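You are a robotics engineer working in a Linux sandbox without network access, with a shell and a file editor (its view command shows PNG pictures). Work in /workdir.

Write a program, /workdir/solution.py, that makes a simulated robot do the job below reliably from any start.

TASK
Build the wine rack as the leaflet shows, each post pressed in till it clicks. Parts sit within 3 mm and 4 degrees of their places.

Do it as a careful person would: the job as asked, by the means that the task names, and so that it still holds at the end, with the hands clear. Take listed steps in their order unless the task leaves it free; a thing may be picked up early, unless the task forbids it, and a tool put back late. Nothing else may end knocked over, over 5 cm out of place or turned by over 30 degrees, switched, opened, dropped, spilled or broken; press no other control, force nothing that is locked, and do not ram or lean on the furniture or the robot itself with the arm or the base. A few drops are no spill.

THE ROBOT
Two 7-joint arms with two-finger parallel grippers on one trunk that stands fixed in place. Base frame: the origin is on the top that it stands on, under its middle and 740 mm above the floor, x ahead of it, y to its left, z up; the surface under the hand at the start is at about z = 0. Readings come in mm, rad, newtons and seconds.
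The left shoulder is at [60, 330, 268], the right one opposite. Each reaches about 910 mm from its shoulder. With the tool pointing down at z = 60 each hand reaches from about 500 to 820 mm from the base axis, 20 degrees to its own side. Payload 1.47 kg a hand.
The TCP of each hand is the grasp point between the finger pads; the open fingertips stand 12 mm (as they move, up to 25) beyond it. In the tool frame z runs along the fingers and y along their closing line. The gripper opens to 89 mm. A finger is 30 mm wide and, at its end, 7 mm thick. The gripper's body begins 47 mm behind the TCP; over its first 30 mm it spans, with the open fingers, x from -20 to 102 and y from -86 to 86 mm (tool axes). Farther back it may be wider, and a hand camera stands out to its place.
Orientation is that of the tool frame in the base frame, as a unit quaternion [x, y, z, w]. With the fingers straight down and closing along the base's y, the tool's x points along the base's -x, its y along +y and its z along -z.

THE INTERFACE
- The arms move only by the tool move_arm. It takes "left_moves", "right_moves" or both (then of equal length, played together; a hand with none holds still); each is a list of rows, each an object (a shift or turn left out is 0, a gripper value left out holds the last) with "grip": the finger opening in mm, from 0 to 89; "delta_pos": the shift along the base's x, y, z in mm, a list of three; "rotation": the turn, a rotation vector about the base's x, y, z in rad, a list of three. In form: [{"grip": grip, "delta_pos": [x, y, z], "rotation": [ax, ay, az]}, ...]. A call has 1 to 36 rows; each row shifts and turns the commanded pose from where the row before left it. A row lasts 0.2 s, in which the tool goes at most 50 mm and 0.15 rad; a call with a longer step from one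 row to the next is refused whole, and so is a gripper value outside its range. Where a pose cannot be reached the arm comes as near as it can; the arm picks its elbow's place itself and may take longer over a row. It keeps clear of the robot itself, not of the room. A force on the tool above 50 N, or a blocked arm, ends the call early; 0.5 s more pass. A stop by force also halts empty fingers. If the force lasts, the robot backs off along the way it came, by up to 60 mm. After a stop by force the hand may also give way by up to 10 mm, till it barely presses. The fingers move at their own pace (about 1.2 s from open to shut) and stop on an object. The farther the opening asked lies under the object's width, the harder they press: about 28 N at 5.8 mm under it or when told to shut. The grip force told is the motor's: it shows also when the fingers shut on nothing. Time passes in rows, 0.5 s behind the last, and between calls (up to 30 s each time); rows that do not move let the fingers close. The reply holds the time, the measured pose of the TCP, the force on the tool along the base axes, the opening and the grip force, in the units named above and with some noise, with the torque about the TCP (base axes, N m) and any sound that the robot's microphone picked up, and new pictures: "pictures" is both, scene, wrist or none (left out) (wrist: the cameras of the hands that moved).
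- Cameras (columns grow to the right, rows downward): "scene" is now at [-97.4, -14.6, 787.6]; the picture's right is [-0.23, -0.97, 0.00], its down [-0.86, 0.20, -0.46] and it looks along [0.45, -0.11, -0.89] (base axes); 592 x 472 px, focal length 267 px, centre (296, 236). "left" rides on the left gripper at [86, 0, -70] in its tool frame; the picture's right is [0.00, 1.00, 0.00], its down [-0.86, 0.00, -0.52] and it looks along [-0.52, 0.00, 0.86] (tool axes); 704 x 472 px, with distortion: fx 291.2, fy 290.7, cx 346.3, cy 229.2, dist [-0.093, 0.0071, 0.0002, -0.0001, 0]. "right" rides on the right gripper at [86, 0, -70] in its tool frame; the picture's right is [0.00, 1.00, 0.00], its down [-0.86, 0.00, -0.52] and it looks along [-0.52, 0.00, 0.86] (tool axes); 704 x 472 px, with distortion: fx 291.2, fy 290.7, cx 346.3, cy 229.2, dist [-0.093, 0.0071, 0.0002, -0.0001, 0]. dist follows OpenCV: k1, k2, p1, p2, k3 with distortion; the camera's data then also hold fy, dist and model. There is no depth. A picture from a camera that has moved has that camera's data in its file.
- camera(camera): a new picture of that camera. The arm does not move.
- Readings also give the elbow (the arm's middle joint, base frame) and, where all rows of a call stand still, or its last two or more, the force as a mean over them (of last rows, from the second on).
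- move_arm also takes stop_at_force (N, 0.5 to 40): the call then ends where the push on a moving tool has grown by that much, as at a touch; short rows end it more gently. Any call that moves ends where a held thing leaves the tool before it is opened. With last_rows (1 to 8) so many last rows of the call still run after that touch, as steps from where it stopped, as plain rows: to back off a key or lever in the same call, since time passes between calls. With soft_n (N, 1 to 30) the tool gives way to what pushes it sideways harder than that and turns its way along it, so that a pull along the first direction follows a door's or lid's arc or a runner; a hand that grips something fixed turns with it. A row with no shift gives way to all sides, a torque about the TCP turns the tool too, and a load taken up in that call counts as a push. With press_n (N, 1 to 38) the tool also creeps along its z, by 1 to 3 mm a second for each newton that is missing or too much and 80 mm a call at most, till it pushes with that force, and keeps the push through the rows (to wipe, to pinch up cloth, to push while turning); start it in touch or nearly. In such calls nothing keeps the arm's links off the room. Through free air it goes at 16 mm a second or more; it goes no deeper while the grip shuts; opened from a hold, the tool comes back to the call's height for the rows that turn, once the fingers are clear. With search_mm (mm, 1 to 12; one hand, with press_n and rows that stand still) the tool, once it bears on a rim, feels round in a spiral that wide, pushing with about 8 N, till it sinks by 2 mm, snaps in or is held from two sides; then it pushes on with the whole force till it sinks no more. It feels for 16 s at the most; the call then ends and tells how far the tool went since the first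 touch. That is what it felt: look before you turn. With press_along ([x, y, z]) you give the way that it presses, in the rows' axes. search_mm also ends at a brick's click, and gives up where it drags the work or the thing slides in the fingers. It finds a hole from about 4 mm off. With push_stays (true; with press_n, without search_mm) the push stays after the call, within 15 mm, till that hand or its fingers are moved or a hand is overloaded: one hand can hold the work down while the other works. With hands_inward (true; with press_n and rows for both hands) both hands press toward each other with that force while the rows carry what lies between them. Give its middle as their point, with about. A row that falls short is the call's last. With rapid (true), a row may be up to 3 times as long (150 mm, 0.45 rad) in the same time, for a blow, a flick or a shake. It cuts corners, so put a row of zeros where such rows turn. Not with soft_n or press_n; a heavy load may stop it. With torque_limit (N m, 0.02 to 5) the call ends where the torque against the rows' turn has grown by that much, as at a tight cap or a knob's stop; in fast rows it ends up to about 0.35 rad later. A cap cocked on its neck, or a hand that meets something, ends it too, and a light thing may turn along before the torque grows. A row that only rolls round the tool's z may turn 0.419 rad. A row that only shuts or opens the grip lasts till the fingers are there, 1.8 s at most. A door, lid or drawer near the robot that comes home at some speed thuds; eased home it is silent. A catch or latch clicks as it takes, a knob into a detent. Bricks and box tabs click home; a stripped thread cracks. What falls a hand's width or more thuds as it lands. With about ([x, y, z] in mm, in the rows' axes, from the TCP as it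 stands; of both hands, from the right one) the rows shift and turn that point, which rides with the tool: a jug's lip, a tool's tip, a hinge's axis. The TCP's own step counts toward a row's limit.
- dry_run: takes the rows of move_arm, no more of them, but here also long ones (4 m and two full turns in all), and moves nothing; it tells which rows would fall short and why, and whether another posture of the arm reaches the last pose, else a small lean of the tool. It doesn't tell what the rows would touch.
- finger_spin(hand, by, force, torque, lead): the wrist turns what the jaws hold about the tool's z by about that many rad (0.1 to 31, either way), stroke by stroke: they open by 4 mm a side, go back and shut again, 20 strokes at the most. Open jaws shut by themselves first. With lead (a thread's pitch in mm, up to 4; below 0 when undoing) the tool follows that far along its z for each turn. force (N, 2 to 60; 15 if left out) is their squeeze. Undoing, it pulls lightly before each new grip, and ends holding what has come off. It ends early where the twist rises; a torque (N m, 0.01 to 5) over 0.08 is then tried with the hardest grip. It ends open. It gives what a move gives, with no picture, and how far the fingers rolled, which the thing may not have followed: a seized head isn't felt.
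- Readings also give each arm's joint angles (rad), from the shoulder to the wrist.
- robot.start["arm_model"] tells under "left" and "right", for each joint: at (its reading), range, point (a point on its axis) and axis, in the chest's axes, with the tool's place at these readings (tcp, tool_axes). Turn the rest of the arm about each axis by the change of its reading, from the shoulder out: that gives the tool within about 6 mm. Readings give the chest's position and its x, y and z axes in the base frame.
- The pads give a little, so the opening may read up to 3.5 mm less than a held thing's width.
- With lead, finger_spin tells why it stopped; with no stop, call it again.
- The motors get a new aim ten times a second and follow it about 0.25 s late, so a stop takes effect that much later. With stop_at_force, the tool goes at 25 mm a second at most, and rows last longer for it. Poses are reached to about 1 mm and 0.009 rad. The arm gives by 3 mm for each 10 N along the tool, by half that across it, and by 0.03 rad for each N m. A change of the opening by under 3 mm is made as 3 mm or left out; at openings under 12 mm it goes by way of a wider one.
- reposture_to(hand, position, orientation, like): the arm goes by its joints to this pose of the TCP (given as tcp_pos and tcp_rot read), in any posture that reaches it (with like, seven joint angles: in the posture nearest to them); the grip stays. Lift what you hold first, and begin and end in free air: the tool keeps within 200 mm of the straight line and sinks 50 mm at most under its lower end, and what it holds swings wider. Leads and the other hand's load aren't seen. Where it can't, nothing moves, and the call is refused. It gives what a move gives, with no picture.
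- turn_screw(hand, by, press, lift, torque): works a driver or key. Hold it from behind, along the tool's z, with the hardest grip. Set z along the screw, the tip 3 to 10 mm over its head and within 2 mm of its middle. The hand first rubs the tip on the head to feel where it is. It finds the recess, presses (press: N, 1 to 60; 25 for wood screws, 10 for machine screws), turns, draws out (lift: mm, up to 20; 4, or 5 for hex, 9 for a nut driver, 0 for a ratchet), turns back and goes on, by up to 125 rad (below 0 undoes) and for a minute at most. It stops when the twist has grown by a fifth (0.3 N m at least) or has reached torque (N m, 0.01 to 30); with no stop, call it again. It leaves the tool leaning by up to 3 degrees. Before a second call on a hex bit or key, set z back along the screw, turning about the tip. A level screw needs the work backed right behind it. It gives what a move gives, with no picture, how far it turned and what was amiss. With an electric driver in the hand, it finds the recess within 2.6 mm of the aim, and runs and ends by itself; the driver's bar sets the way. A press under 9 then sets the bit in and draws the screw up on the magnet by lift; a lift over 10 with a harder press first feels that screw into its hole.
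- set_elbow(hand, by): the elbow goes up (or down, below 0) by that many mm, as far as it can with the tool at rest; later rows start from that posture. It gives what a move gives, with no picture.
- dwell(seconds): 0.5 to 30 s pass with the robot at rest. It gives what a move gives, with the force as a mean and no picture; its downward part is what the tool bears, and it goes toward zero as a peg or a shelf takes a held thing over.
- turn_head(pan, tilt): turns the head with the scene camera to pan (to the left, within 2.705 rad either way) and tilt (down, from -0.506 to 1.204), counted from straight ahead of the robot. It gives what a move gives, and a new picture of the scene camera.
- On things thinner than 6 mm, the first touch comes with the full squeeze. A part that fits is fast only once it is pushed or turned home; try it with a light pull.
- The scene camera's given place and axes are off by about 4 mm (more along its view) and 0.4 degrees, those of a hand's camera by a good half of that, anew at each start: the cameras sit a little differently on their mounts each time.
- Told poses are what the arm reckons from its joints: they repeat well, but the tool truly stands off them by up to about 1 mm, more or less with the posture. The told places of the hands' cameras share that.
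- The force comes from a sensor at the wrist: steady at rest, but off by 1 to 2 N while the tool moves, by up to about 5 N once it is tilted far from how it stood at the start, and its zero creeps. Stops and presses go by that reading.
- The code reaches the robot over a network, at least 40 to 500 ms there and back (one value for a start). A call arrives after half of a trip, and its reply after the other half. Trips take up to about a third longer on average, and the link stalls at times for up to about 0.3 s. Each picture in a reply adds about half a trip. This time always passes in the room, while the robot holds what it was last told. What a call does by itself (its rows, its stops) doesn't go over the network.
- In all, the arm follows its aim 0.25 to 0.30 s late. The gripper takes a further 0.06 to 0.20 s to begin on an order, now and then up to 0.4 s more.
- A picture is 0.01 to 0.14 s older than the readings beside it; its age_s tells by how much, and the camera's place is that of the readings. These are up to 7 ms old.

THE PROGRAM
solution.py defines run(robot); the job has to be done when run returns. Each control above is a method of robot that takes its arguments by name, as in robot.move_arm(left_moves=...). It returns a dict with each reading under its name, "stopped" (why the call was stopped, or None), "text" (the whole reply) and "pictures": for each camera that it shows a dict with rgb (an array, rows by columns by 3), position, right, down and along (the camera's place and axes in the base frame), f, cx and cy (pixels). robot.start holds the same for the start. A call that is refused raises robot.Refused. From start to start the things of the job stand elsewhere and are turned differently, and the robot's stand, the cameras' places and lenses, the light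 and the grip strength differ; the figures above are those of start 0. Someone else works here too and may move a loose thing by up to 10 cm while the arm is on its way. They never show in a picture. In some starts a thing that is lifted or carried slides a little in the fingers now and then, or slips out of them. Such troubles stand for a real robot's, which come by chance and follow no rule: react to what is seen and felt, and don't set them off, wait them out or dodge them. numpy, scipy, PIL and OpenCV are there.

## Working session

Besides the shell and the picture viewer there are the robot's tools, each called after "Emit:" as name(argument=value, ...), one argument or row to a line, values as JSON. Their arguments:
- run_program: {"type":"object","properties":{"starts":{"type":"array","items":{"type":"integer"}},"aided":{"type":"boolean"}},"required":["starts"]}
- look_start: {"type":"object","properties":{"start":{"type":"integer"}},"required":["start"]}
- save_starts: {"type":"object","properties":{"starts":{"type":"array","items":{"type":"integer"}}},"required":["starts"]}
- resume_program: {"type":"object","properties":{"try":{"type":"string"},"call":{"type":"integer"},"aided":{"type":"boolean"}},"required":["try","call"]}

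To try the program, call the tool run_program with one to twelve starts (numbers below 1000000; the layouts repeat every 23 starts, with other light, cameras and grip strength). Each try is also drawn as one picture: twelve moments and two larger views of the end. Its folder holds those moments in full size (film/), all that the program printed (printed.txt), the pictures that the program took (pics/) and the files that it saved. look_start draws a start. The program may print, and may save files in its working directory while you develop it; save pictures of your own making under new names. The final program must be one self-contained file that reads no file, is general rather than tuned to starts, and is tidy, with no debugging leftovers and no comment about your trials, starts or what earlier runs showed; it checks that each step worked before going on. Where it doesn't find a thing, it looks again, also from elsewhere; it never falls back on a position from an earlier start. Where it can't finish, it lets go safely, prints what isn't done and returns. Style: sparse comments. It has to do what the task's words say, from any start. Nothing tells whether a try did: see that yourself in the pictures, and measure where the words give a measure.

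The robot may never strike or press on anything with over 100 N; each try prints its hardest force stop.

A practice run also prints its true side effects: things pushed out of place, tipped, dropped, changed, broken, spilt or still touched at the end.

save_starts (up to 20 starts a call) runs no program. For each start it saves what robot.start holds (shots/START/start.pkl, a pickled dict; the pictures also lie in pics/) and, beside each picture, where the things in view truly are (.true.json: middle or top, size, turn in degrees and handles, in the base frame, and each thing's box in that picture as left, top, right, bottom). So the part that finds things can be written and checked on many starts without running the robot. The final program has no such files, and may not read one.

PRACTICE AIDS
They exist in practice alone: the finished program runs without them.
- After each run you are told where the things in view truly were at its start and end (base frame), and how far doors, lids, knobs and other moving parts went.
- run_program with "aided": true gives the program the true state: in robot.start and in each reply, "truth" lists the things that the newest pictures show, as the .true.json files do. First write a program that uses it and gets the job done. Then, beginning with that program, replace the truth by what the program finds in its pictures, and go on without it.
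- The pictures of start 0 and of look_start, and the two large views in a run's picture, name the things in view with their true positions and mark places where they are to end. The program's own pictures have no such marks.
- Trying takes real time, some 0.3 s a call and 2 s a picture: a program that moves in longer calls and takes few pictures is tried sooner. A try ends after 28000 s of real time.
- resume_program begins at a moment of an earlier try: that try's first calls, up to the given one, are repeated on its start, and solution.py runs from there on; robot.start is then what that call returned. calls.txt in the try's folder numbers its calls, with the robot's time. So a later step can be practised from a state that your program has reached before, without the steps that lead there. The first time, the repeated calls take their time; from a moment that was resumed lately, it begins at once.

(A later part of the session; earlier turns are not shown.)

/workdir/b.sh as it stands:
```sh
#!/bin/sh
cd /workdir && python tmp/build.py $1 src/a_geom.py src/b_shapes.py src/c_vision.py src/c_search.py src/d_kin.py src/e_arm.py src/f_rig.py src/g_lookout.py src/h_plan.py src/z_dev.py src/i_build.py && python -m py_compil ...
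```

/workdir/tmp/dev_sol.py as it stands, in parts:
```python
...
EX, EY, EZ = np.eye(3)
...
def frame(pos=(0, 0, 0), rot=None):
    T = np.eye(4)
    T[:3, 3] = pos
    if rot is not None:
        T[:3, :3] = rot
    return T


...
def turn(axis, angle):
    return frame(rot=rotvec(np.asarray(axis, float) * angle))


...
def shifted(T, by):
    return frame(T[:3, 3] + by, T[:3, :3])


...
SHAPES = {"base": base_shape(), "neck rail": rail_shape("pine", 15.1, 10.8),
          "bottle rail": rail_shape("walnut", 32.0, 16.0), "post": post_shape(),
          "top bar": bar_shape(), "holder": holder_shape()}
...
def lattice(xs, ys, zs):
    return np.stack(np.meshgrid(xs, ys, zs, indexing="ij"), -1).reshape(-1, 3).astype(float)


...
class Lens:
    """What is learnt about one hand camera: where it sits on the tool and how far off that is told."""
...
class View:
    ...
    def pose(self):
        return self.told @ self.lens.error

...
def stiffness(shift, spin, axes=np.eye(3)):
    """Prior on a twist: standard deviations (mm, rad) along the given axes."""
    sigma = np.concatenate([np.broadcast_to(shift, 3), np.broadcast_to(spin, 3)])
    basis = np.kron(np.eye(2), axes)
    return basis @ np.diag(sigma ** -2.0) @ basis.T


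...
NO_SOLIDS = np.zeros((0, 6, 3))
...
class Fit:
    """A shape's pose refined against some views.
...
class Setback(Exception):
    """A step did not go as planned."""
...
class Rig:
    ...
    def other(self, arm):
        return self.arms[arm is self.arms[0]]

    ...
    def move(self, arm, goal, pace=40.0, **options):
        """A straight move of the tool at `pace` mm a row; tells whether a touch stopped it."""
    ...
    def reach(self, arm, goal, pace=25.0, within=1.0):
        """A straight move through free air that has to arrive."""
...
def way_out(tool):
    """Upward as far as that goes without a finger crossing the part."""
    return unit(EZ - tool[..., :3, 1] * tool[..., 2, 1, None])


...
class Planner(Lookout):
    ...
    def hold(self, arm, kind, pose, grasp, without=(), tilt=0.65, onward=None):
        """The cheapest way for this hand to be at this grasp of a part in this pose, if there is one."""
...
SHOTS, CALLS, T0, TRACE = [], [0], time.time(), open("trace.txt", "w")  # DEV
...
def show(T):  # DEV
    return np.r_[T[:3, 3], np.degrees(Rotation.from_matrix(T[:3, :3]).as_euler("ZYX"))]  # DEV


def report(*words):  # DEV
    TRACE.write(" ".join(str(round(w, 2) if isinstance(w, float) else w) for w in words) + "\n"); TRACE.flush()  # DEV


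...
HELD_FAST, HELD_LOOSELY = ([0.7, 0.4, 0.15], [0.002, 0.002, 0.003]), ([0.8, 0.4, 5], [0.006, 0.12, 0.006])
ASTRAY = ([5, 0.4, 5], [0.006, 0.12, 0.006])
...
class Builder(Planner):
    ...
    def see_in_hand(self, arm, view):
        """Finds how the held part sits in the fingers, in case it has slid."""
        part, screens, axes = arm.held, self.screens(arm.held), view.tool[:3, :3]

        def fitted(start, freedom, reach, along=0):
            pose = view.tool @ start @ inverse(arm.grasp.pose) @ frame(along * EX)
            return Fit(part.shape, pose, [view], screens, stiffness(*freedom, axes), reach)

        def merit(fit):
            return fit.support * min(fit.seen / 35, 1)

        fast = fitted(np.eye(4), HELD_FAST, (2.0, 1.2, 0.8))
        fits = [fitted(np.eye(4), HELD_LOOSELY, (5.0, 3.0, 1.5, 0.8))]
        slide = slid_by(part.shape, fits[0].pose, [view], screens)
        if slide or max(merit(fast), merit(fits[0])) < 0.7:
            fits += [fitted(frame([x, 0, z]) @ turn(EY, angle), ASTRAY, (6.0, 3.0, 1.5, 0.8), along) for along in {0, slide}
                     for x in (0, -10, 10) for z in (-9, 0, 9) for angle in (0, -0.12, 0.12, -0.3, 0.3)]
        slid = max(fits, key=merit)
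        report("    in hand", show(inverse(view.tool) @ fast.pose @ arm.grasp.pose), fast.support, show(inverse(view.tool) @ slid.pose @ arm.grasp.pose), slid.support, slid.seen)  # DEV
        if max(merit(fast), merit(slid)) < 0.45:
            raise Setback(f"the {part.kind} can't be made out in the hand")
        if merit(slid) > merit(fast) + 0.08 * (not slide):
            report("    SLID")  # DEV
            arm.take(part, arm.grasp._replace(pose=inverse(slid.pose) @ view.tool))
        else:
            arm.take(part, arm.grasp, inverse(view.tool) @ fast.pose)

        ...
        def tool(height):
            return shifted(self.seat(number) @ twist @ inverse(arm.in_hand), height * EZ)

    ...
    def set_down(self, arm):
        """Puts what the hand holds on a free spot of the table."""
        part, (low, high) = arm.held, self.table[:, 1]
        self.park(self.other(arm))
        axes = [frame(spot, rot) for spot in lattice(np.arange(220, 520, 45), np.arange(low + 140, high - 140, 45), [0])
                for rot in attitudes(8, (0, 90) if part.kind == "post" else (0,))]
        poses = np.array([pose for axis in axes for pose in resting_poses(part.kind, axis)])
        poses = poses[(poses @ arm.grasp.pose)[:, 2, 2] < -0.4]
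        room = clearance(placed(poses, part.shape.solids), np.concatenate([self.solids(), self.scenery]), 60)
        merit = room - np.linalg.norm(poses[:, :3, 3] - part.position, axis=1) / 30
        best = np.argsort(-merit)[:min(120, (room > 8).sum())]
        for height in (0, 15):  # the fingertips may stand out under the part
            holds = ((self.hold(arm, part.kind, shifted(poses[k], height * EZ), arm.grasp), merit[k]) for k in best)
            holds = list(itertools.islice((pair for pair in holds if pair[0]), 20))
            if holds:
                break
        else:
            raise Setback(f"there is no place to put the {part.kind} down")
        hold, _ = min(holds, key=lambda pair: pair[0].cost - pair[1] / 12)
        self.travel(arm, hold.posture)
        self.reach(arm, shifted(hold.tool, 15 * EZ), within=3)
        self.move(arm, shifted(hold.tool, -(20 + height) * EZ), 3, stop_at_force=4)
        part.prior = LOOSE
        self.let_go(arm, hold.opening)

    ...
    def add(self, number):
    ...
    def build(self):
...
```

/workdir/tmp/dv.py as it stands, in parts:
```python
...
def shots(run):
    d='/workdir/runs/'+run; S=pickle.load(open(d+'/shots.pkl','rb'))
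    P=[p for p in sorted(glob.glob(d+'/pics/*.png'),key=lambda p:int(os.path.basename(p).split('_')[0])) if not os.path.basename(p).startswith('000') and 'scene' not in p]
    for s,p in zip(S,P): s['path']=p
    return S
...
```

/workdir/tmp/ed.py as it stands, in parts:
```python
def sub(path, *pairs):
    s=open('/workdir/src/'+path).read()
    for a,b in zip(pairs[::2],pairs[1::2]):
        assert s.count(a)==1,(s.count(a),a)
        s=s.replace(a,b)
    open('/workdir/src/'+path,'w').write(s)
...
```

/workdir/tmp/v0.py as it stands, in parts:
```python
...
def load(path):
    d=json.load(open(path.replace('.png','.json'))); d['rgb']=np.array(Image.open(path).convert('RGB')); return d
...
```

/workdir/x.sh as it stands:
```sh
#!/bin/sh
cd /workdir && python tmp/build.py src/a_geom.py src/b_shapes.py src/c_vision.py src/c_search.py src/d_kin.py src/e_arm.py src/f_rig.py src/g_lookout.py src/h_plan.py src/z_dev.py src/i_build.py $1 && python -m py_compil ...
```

```bash
cd /workdir/tmp && python - <<'E'
from ed import sub
sub('i_build.py', '''        fast = fitted(np.eye(4), HELD_FAST, (2.0, 1.2, 0.8))
''', '''        def fitted_round(middle):
            return [fitted(frame(middle + shift) @ turn(EY, angle), ASTRAY, (6.0, 3.0, 1.5, 0.8), along) for along in {0, slide}
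                    for shift in lattice((0, -10, 10), [0], (-9, 0, 9)) for angle in (0, -0.12, 0.12, -0.3, 0.3)]

        fast = fitted(np.eye(4), HELD_FAST, (2.0, 1.2, 0.8))
''', '''            fits += [fitted(frame([x, 0, z]) @ turn(EY, angle), ASTRAY, (6.0, 3.0, 1.5, 0.8), along) for along in {0, slide}
                     for x in (0, -10, 10) for z in (-9, 0, 9) for angle in (0, -0.12, 0.12, -0.3, 0.3)]
''', '''            fits += fitted_round(np.zeros(3))
        best = max(map(merit, [fast, *fits]))
        if best < 0.7:
            fits += [fit for fit in fitted_round(-27 * way_out(view.tool) @ axes) if merit(fit) > max(best + 0.1, 0.65)]
''', '''self.reach(arm, shifted(hold.tool, 15 * EZ), within=3)''', '''self.reach(arm, shifted(hold.tool, 45 * EZ), within=3)''')
E
cd /workdir && ./b.sh && cp solution.py tmp/dev_sol.py && cp tmp/solution_final_048.py solution.py
cat > tmp/ih2.py <<'E'
import sys, json, pickle, time, os, glob
os.environ['OMP_NUM_THREADS']='1'; os.environ['OPENBLAS_NUM_THREADS']='1'
os.chdir('/workdir/tmp')
from dev_sol import *
from PIL import Image
from multiprocessing import Pool
merit = lambda fit: fit.support * min(fit.seen / 35, 1)
def one(d):
    out = []
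    try: S = pickle.load(open(d + '/shots.pkl', 'rb'))
    except Exception: return 0, out
    pics = sorted((p for p in glob.glob(d + '/pics/*.png') if not os.path.basename(p).startswith('000')), key=lambda p: int(os.path.basename(p).split('_')[0]))
    if len(pics) != len(S): return 0, out
    n = 0
    for s, p in zip(S, pics):
        if s.get('grasp') is None: continue
        kind = next(k for k, _, h in s['parts'] if h)
        lens = Lens(); lens.error, lens.white = s['error'], s['white']
        view = View(dict(s['meta'], rgb=np.array(Image.open(p).convert('RGB'))), lens, s['pose'], s['opening']); view.blockers = s['blockers']
        axes = view.tool[:3, :3]
        def fitted(start, freedom, reach): return Fit(SHAPES[kind], view.tool @ start @ inverse(s['grasp']), [view], NO_SOLIDS, stiffness(*freedom, axes), reach)
        def around(m): return max((fitted(frame(m + sh) @ turn(EY, a), ASTRAY, (6, 3, 1.5, .8)) for sh in lattice((0, -10, 10), [0], (-9, 0, 9)) for a in (0, -.12, .12, -.3, .3)), key=merit)
        best = max(merit(fitted(np.eye(4), HELD_FAST, (2, 1.2, .8))), merit(fitted(np.eye(4), HELD_LOOSELY, (5, 3, 1.5, .8)))); n += 1
        if best < .7: best = max(best, merit(around(np.zeros(3))))
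        if best < .7:
            f = around(-27 * way_out(view.tool) @ axes)
            out.append((p, kind, round(best, 2), round(merit(f), 2), merit(f) > max(best + .1, .65), show(inverse(view.tool) @ f.pose @ s['grasp'])))
    return n, out
ds = sorted(d for d in glob.glob('../runs/0[34]*') if os.path.exists(d + '/shots.pkl'))
with Pool(os.cpu_count()) as P: R = P.map(one, ds, 1)
L = [o for _, os_ in R for o in os_]
print(len(ds), 'runs', sum(n for n, _ in R), 'held pictures', len(L), 'weak', sum(o[4] for o in L), 'taken far')
for o in L:
    if o[4] or o[3] > .6: print(*o)
E
nproc; timeout 560 python tmp/ih2.py
```

```text
2292 solution.py
2
103 runs 3788 held pictures 47 weak 0 taken far
../runs/032_start174/pics/067_right.png neck rail 0.69 0.69 False [ 0.82  0.68 -0.69  0.01 -0.17  0.1 ]
../runs/033_start183/pics/098_left.png bottle rail 0.67 0.67 False [ 0.08 -0.22 -0.25 -0.14  0.15 -0.09]
../runs/033_start184/pics/403_right.png top bar 0.65 0.65 False [-0.69  0.35  0.24  0.18 -1.33  0.08]
../runs/033_start186/pics/405_left.png top bar 0.66 0.63 False [-2.49  0.01 -1.32 -0.14  0.27 -0.01]
../runs/035_start209/pics/356_left.png neck rail 0.67 0.67 False [ 0.64  0.81 -0.67  0.22  0.13  0.05]
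../runs/037_start217/pics/361_left.png neck rail 0.62 0.62 False [ 0.31  0.29 -0.96 -0.07  0.07 -0.06]
../runs/039_start236/pics/353_left.png neck rail 0.66 0.67 False [ 0.37 -0.25  0.22 -0.06  0.01 -0.02]
../runs/039_start236/pics/355_left.png neck rail 0.7 0.64 False [ 0.51 -0.29 -0.21 -0.12  0.05 -0.04]
../runs/039_start237/pics/367_left.png neck rail 0.65 0.65 False [ 0.51  0.13 -0.11  0.03  0.23  0.03]
../runs/039_start240/pics/361_left.png neck rail 0.68 0.68 False [ 0.21  0.95 -0.67  0.03 -0.01  0.2 ]
../runs/044_start232/pics/360_left.png neck rail 0.68 0.68 False [ 0.02 -0.47  0.26 -0.09 -0.18 -0.02]
../runs/044_start233/pics/238_left.png bottle rail 0.65 0.64 False [ 0.49  0.22  0.57 -0.01  0.89  0.01]
../runs/044_start233/pics/240_left.png bottle rail 0.69 0.68 False [ 0.82  0.01  0.11  0.07  0.41 -0.04]
```

```bash
cd /workdir && cat > tmp/x_low.py <<'E'
class Low(Builder):
    tried, downed = set(), set()

    def close_on(self, arm, part, hold, tool):
        if part.kind == "post" and part not in self.tried and not self.other(arm).held and tool[2, 2] < -0.99 and abs(hold.grasp.pose[2, 3] - 20) < 1 and len(self.tried) < 4:
            self.tried.add(part)
            tool[:3, 3] += 30 * EZ
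            self.move(arm, tool, 10)
            print("low grip", CALLS[0])
        super().close_on(arm, part, hold, tool)

    def fetch(self, kind, parts, seat):
        arm = super().fetch(kind, parts, seat)
        if kind not in self.downed and (kind != "post" or len(self.tried) >= 2):
            self.downed.add(kind)
            self.set_down(arm)
            print("set down", kind, CALLS[0], self.sounds)
            raise Setback("forced")
        return arm


def run(robot):
    Low(robot).build()
E
./x.sh tmp/x_low.py
```

```text
(no output)
```

Emit:
run_program(
  starts=[289,290,291,292],
)

```text
start 289: the program ran to its end; ended at 1026 s after 677 calls; force stops 0; side effects: none; picture: runs/051_start289/film.png
truly, at the start (base frame, mm): wine rack base middle [426.0, -10.0, 18.0], turned 84.0 degrees; neck rail middle [240.0, 445.0, 18.0], turned 36.0 degrees; bottle rail middle [343.0, -215.0, 18.0], turned -12.0 degrees; neck rail middle [439.0, 223.0, 18.0], turned 152.0 degrees; bottle rail middle [332.0, -298.0, 18.0], turned 4.0 degrees; neck rail middle [194.0, 32.0, 18.0], turned -50.0 degrees; bottle rail middle [357.0, -353.0, 18.0], turned -5.0 degrees; top bar middle [454.0, 464.0, 16.0], turned -112.0 degrees; top bar middle [327.0, -570.0, 11.0], turned 121.0 degrees; rack post middle [245.0, 335.0, 51.0], turned -90.0 degrees; rack post middle [310.0, 335.0, 51.0], turned -90.0 degrees; rack post middle [245.0, -415.0, 51.0], turned -90.0 degrees; rack post middle [310.0, -415.0, 51.0], turned -90.0 degrees; rack post middle [375.0, 335.0, 51.0], turned -90.0 degrees; rack post middle [440.0, 335.0, 51.0], turned -90.0 degrees; rack post middle [375.0, -415.0, 51.0], turned -90.0 degrees
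truly, at the end (base frame, mm): wine rack base middle [426.0, -13.0, 18.0], turned 84.0 degrees; neck rail middle [490.0, -19.0, 142.0], turned 84.0 degrees; bottle rail middle [361.0, -5.0, 142.0], turned -96.0 degrees; neck rail middle [491.0, -19.0, 40.0], turned 84.0 degrees; bottle rail middle [362.0, -5.0, 40.0], turned 84.0 degrees; neck rail middle [491.0, -19.0, 244.0], turned -96.0 degrees; bottle rail middle [362.0, -5.0, 244.0], turned 84.0 degrees; top bar middle [438.0, 98.0, 264.0], turned -96.0 degrees; top bar middle [414.0, -121.0, 264.0], turned -96.0 degrees; rack post middle [502.0, 90.0, 193.0], turned -115.0 degrees; rack post middle [349.0, -114.0, 193.0], turned 178.0 degrees; rack post middle [373.0, 104.0, 193.0], turned -30.0 degrees; rack post middle [350.0, -115.0, 91.0], turned -54.0 degrees; rack post middle [502.0, 90.0, 91.0], turned -99.0 degrees; rack post middle [373.0, 104.0, 91.0], turned -127.0 degrees; rack post middle [479.0, -128.0, 193.0], turned -58.0 degrees
set down neck rail 55 []
Setback: forced.
set down bottle rail 93 []
Setback: forced.
low grip 124
low grip 148
set down post 157 []
Setback: forced.
low grip 166
low grip 190
set down top bar 520 []
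Setback: forced.
Setback: the top bar slipped out of the right hand.
The wine rack is built.

start 290: the program ran to its end; ended at 897 s after 627 calls; force stops 0; side effects: none; picture: runs/051_start290/film.png
truly, at the start (base frame, mm): wine rack base middle [339.0, 108.0, 18.0], turned -87.0 degrees; neck rail middle [138.0, 80.0, 18.0], turned -95.0 degrees; bottle rail middle [335.0, -65.0, 18.0], turned 1.0 degrees; neck rail middle [269.0, 344.0, 18.0], turned 23.0 degrees; bottle rail middle [520.0, -190.0, 18.0], turned 89.0 degrees; neck rail middle [341.0, 640.0, 18.0], turned 4.0 degrees; bottle rail middle [88.0, -168.0, 18.0], turned -153.0 degrees; top bar middle [343.0, 545.0, 20.0], turned -90.0 degrees; top bar middle [360.0, -435.0, 16.0], turned 48.0 degrees; rack post middle [245.0, 485.0, 51.0], turned -90.0 degrees; rack post middle [310.0, 485.0, 51.0], turned -90.0 degrees; rack post middle [245.0, -265.0, 51.0], turned -90.0 degrees; rack post middle [310.0, -265.0, 51.0], turned -90.0 degrees; rack post middle [375.0, 485.0, 51.0], turned -90.0 degrees; rack post middle [440.0, 485.0, 51.0], turned -90.0 degrees; rack post middle [375.0, -265.0, 51.0], turned -90.0 degrees
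truly, at the end (base frame, mm): wine rack base middle [335.0, 107.0, 18.0], turned -87.0 degrees; neck rail middle [400.0, 111.0, 40.0], turned -87.0 degrees; bottle rail middle [270.0, 103.0, 40.0], turned 93.0 degrees; neck rail middle [400.0, 111.0, 142.0], turned 94.0 degrees; bottle rail middle [270.0, 104.0, 142.0], turned 94.0 degrees; neck rail middle [400.0, 112.0, 244.0], turned -87.0 degrees; bottle rail middle [270.0, 104.0, 244.0], turned 94.0 degrees; top bar middle [342.0, -2.0, 264.0], turned -87.0 degrees; top bar middle [328.0, 218.0, 264.0], turned -87.0 degrees; rack post middle [393.0, 221.0, 193.0], turned -142.0 degrees; rack post middle [394.0, 221.0, 91.0], turned -95.0 degrees; rack post middle [277.0, -7.0, 91.0], turned -44.0 degrees; rack post middle [277.0, -6.0, 193.0], turned -113.0 degrees; rack post middle [264.0, 213.0, 91.0], turned -144.0 degrees; rack post middle [407.0, 1.0, 193.0], turned 168.0 degrees; rack post middle [407.0, 1.0, 91.0], turned -30.0 degrees
set down neck rail 58 []
Setback: forced.
set down bottle rail 98 []
Setback: forced.
low grip 129
low grip 153
set down post 162 []
Setback: forced.
low grip 171
low grip 204
set down top bar 528 []
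Setback: forced.
The wine rack is built.

start 291: the program ran to its end; ended at 887 s after 626 calls; force stops 0; side effects: none; picture: runs/051_start291/film.png
truly, at the start (base frame, mm): wine rack base middle [347.0, 173.0, 18.0], turned 96.0 degrees; neck rail middle [145.0, 117.0, 18.0], turned -84.0 degrees; bottle rail middle [277.0, -52.0, 18.0], turned 3.0 degrees; neck rail middle [346.0, 375.0, 18.0], turned 1.0 degrees; bottle rail middle [253.0, -418.0, 18.0], turned -174.0 degrees; neck rail middle [279.0, 417.0, 18.0], turned 0.0 degrees; bottle rail middle [308.0, -149.0, 18.0], turned 178.0 degrees; top bar middle [385.0, 564.0, 20.0], turned 81.0 degrees; top bar middle [292.0, -325.0, 20.0], turned -90.0 degrees; rack post middle [195.0, 485.0, 51.0], turned -90.0 degrees; rack post middle [260.0, 485.0, 51.0], turned -90.0 degrees; rack post middle [195.0, -265.0, 51.0], turned -90.0 degrees; rack post middle [260.0, -265.0, 51.0], turned -90.0 degrees; rack post middle [325.0, 485.0, 51.0], turned -90.0 degrees; rack post middle [390.0, 485.0, 51.0], turned -90.0 degrees; rack post middle [325.0, -265.0, 51.0], turned -90.0 degrees
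truly, at the end (base frame, mm): wine rack base middle [338.0, 177.0, 18.0], turned 96.0 degrees; neck rail middle [403.0, 183.0, 40.0], turned -84.0 degrees; bottle rail middle [274.0, 171.0, 40.0], turned 95.0 degrees; neck rail middle [403.0, 183.0, 142.0], turned -84.0 degrees; bottle rail middle [274.0, 172.0, 142.0], turned 95.0 degrees; neck rail middle [403.0, 183.0, 244.0], turned -84.0 degrees; bottle rail middle [274.0, 172.0, 244.0], turned 95.0 degrees; top bar middle [349.0, 68.0, 264.0], turned -85.0 degrees; top bar middle [328.0, 287.0, 264.0], turned -85.0 degrees; rack post middle [263.0, 281.0, 91.0], turned -175.0 degrees; rack post middle [392.0, 293.0, 91.0], turned -147.0 degrees; rack post middle [263.0, 281.0, 193.0], turned -70.0 degrees; rack post middle [414.0, 73.0, 193.0], turned -61.0 degrees; rack post middle [414.0, 74.0, 91.0], turned -178.0 degrees; rack post middle [392.0, 292.0, 193.0], turned -100.0 degrees; rack post middle [284.0, 62.0, 91.0], turned -100.0 degrees
set down neck rail 65 []
Setback: forced.
set down bottle rail 103 []
Setback: forced.
low grip 135
low grip 156
set down post 165 []
Setback: forced.
low grip 174
low grip 282
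Setback: a top bar is not where it was.
set down top bar 537 []
Setback: forced.
The wine rack is built.

start 292: the program ran to its end; ended at 825 s after 511 calls; force stops 0; side effects: none; picture: runs/051_start292/film.png
truly, at the start (base frame, mm): wine rack base middle [347.0, 60.0, 18.0], turned 110.0 degrees; neck rail middle [348.0, 256.0, 18.0], turned 1.0 degrees; bottle rail middle [350.0, -135.0, 18.0], turned 0.0 degrees; neck rail middle [398.0, 311.0, 18.0], turned -3.0 degrees; bottle rail middle [167.0, -190.0, 18.0], turned 0.0 degrees; neck rail middle [347.0, 368.0, 18.0], turned -6.0 degrees; bottle rail middle [327.0, -255.0, 18.0], turned -1.0 degrees; top bar middle [326.0, 588.0, 16.0], turned 82.0 degrees; top bar middle [314.0, -462.0, 16.0], turned -78.0 degrees; rack post middle [245.0, 435.0, 51.0], turned -90.0 degrees; rack post middle [310.0, 435.0, 51.0], turned -90.0 degrees; rack post middle [245.0, -315.0, 51.0], turned -90.0 degrees; rack post middle [310.0, -315.0, 51.0], turned -90.0 degrees; rack post middle [375.0, 435.0, 51.0], turned -90.0 degrees; rack post middle [440.0, 435.0, 51.0], turned -90.0 degrees; rack post middle [375.0, -315.0, 51.0], turned -90.0 degrees
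truly, at the end (base frame, mm): wine rack base middle [346.0, 60.0, 18.0], turned 109.0 degrees; neck rail middle [407.0, 82.0, 40.0], turned -70.0 degrees; bottle rail middle [285.0, 39.0, 40.0], turned 109.0 degrees; neck rail middle [407.0, 82.0, 142.0], turned -70.0 degrees; bottle rail middle [285.0, 39.0, 142.0], turned -71.0 degrees; neck rail middle [408.0, 83.0, 244.0], turned -70.0 degrees; bottle rail middle [285.0, 39.0, 244.0], turned 110.0 degrees; top bar middle [383.0, -42.0, 264.0], turned -70.0 degrees; top bar middle [309.0, 165.0, 264.0], turned -70.0 degrees; rack post middle [248.0, 143.0, 193.0], turned -174.0 degrees; rack post middle [444.0, -22.0, 91.0], turned -117.0 degrees; rack post middle [371.0, 186.0, 91.0], turned -29.0 degrees; rack post middle [249.0, 142.0, 91.0], turned -75.0 degrees; rack post middle [370.0, 186.0, 193.0], turned -100.0 degrees; rack post middle [321.0, -65.0, 91.0], turned 179.0 degrees; rack post middle [322.0, -65.0, 193.0], turned -34.0 degrees
set down neck rail 59 []
Setback: forced.
set down bottle rail 100 []
Setback: forced.
low grip 130
low grip 151
set down post 160 []
Setback: forced.
low grip 169
low grip 193
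set down top bar 423 []
Setback: forced.
The wine rack is built.
```

```bash
cd /workdir && grep -h -B1 "SLID" runs/051_start289/trace.txt | grep "in hand" | head -5 | cut -c1-170; ./b.sh -final; grep -c "DEV\|report(" solution.py; rm -rf src_v13; cp -r src src_v13; cp solution.py tmp/solution_final_052.py; diff tmp/solution_final_048.py solution.py
```

```text
    in hand [-0.24 -0.68 -0.18 -0.09  0.05 -0.01] 0.59 [ 0.41 -0.72 -1.06 -0.12  0.19 -0.05] 0.75 66.0
    in hand [ 0.47 -0.55 -0.08 -0.04  0.01 -0.  ] 0.54 [ 1.03 -0.67 -1.22 -0.13  0.3  -0.08] 0.74 66.0
    in hand [ 0.32 -0.7  -0.32 -0.12  0.05 -0.02] 0.83 [ 0.47 -0.71 -0.92 -0.14  0.15 -0.07] 0.99 77.0
    in hand [-0.13 -0.69 -0.17 -0.26 -0.   -0.02] 0.64 [ 0.56 -0.78 -0.94 -0.34  0.44 -0.12] 0.76 98.0
    in hand [-0.35 -0.49 -0.01  0.    0.01 -0.  ] 0.18 [-0.51 -0.65 30.33  0.01  0.79 -0.57] 0.76 95.0
2233 solution.py
0
1918a1919,1922
>         def fitted_round(middle):
>             return [fitted(frame(middle + shift) @ turn(EY, angle), ASTRAY, (6.0, 3.0, 1.5, 0.8), along) for along in {0, slide}
>                     for shift in lattice((0, -10, 10), [0], (-9, 0, 9)) for angle in (0, -0.12, 0.12, -0.3, 0.3)]
> 
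1923,1924c1927,1930
<             fits += [fitted(frame([x, 0, z]) @ turn(EY, angle), ASTRAY, (6.0, 3.0, 1.5, 0.8), along) for along in {0, slide}
<                      for x in (0, -10, 10) for z in (-9, 0, 9) for angle in (0, -0.12, 0.12, -0.3, 0.3)]
---
>             fits += fitted_round(np.zeros(3))
>         best = max(map(merit, [fast, *fits]))
>         if best < 0.7:
>             fits += [fit for fit in fitted_round(-27 * way_out(view.tool) @ axes) if merit(fit) > max(best + 0.1, 0.65)]
2035c2041
<         self.reach(arm, shifted(hold.tool, 15 * EZ), within=3)
---
>         self.reach(arm, shifted(hold.tool, 45 * EZ), within=3)
```

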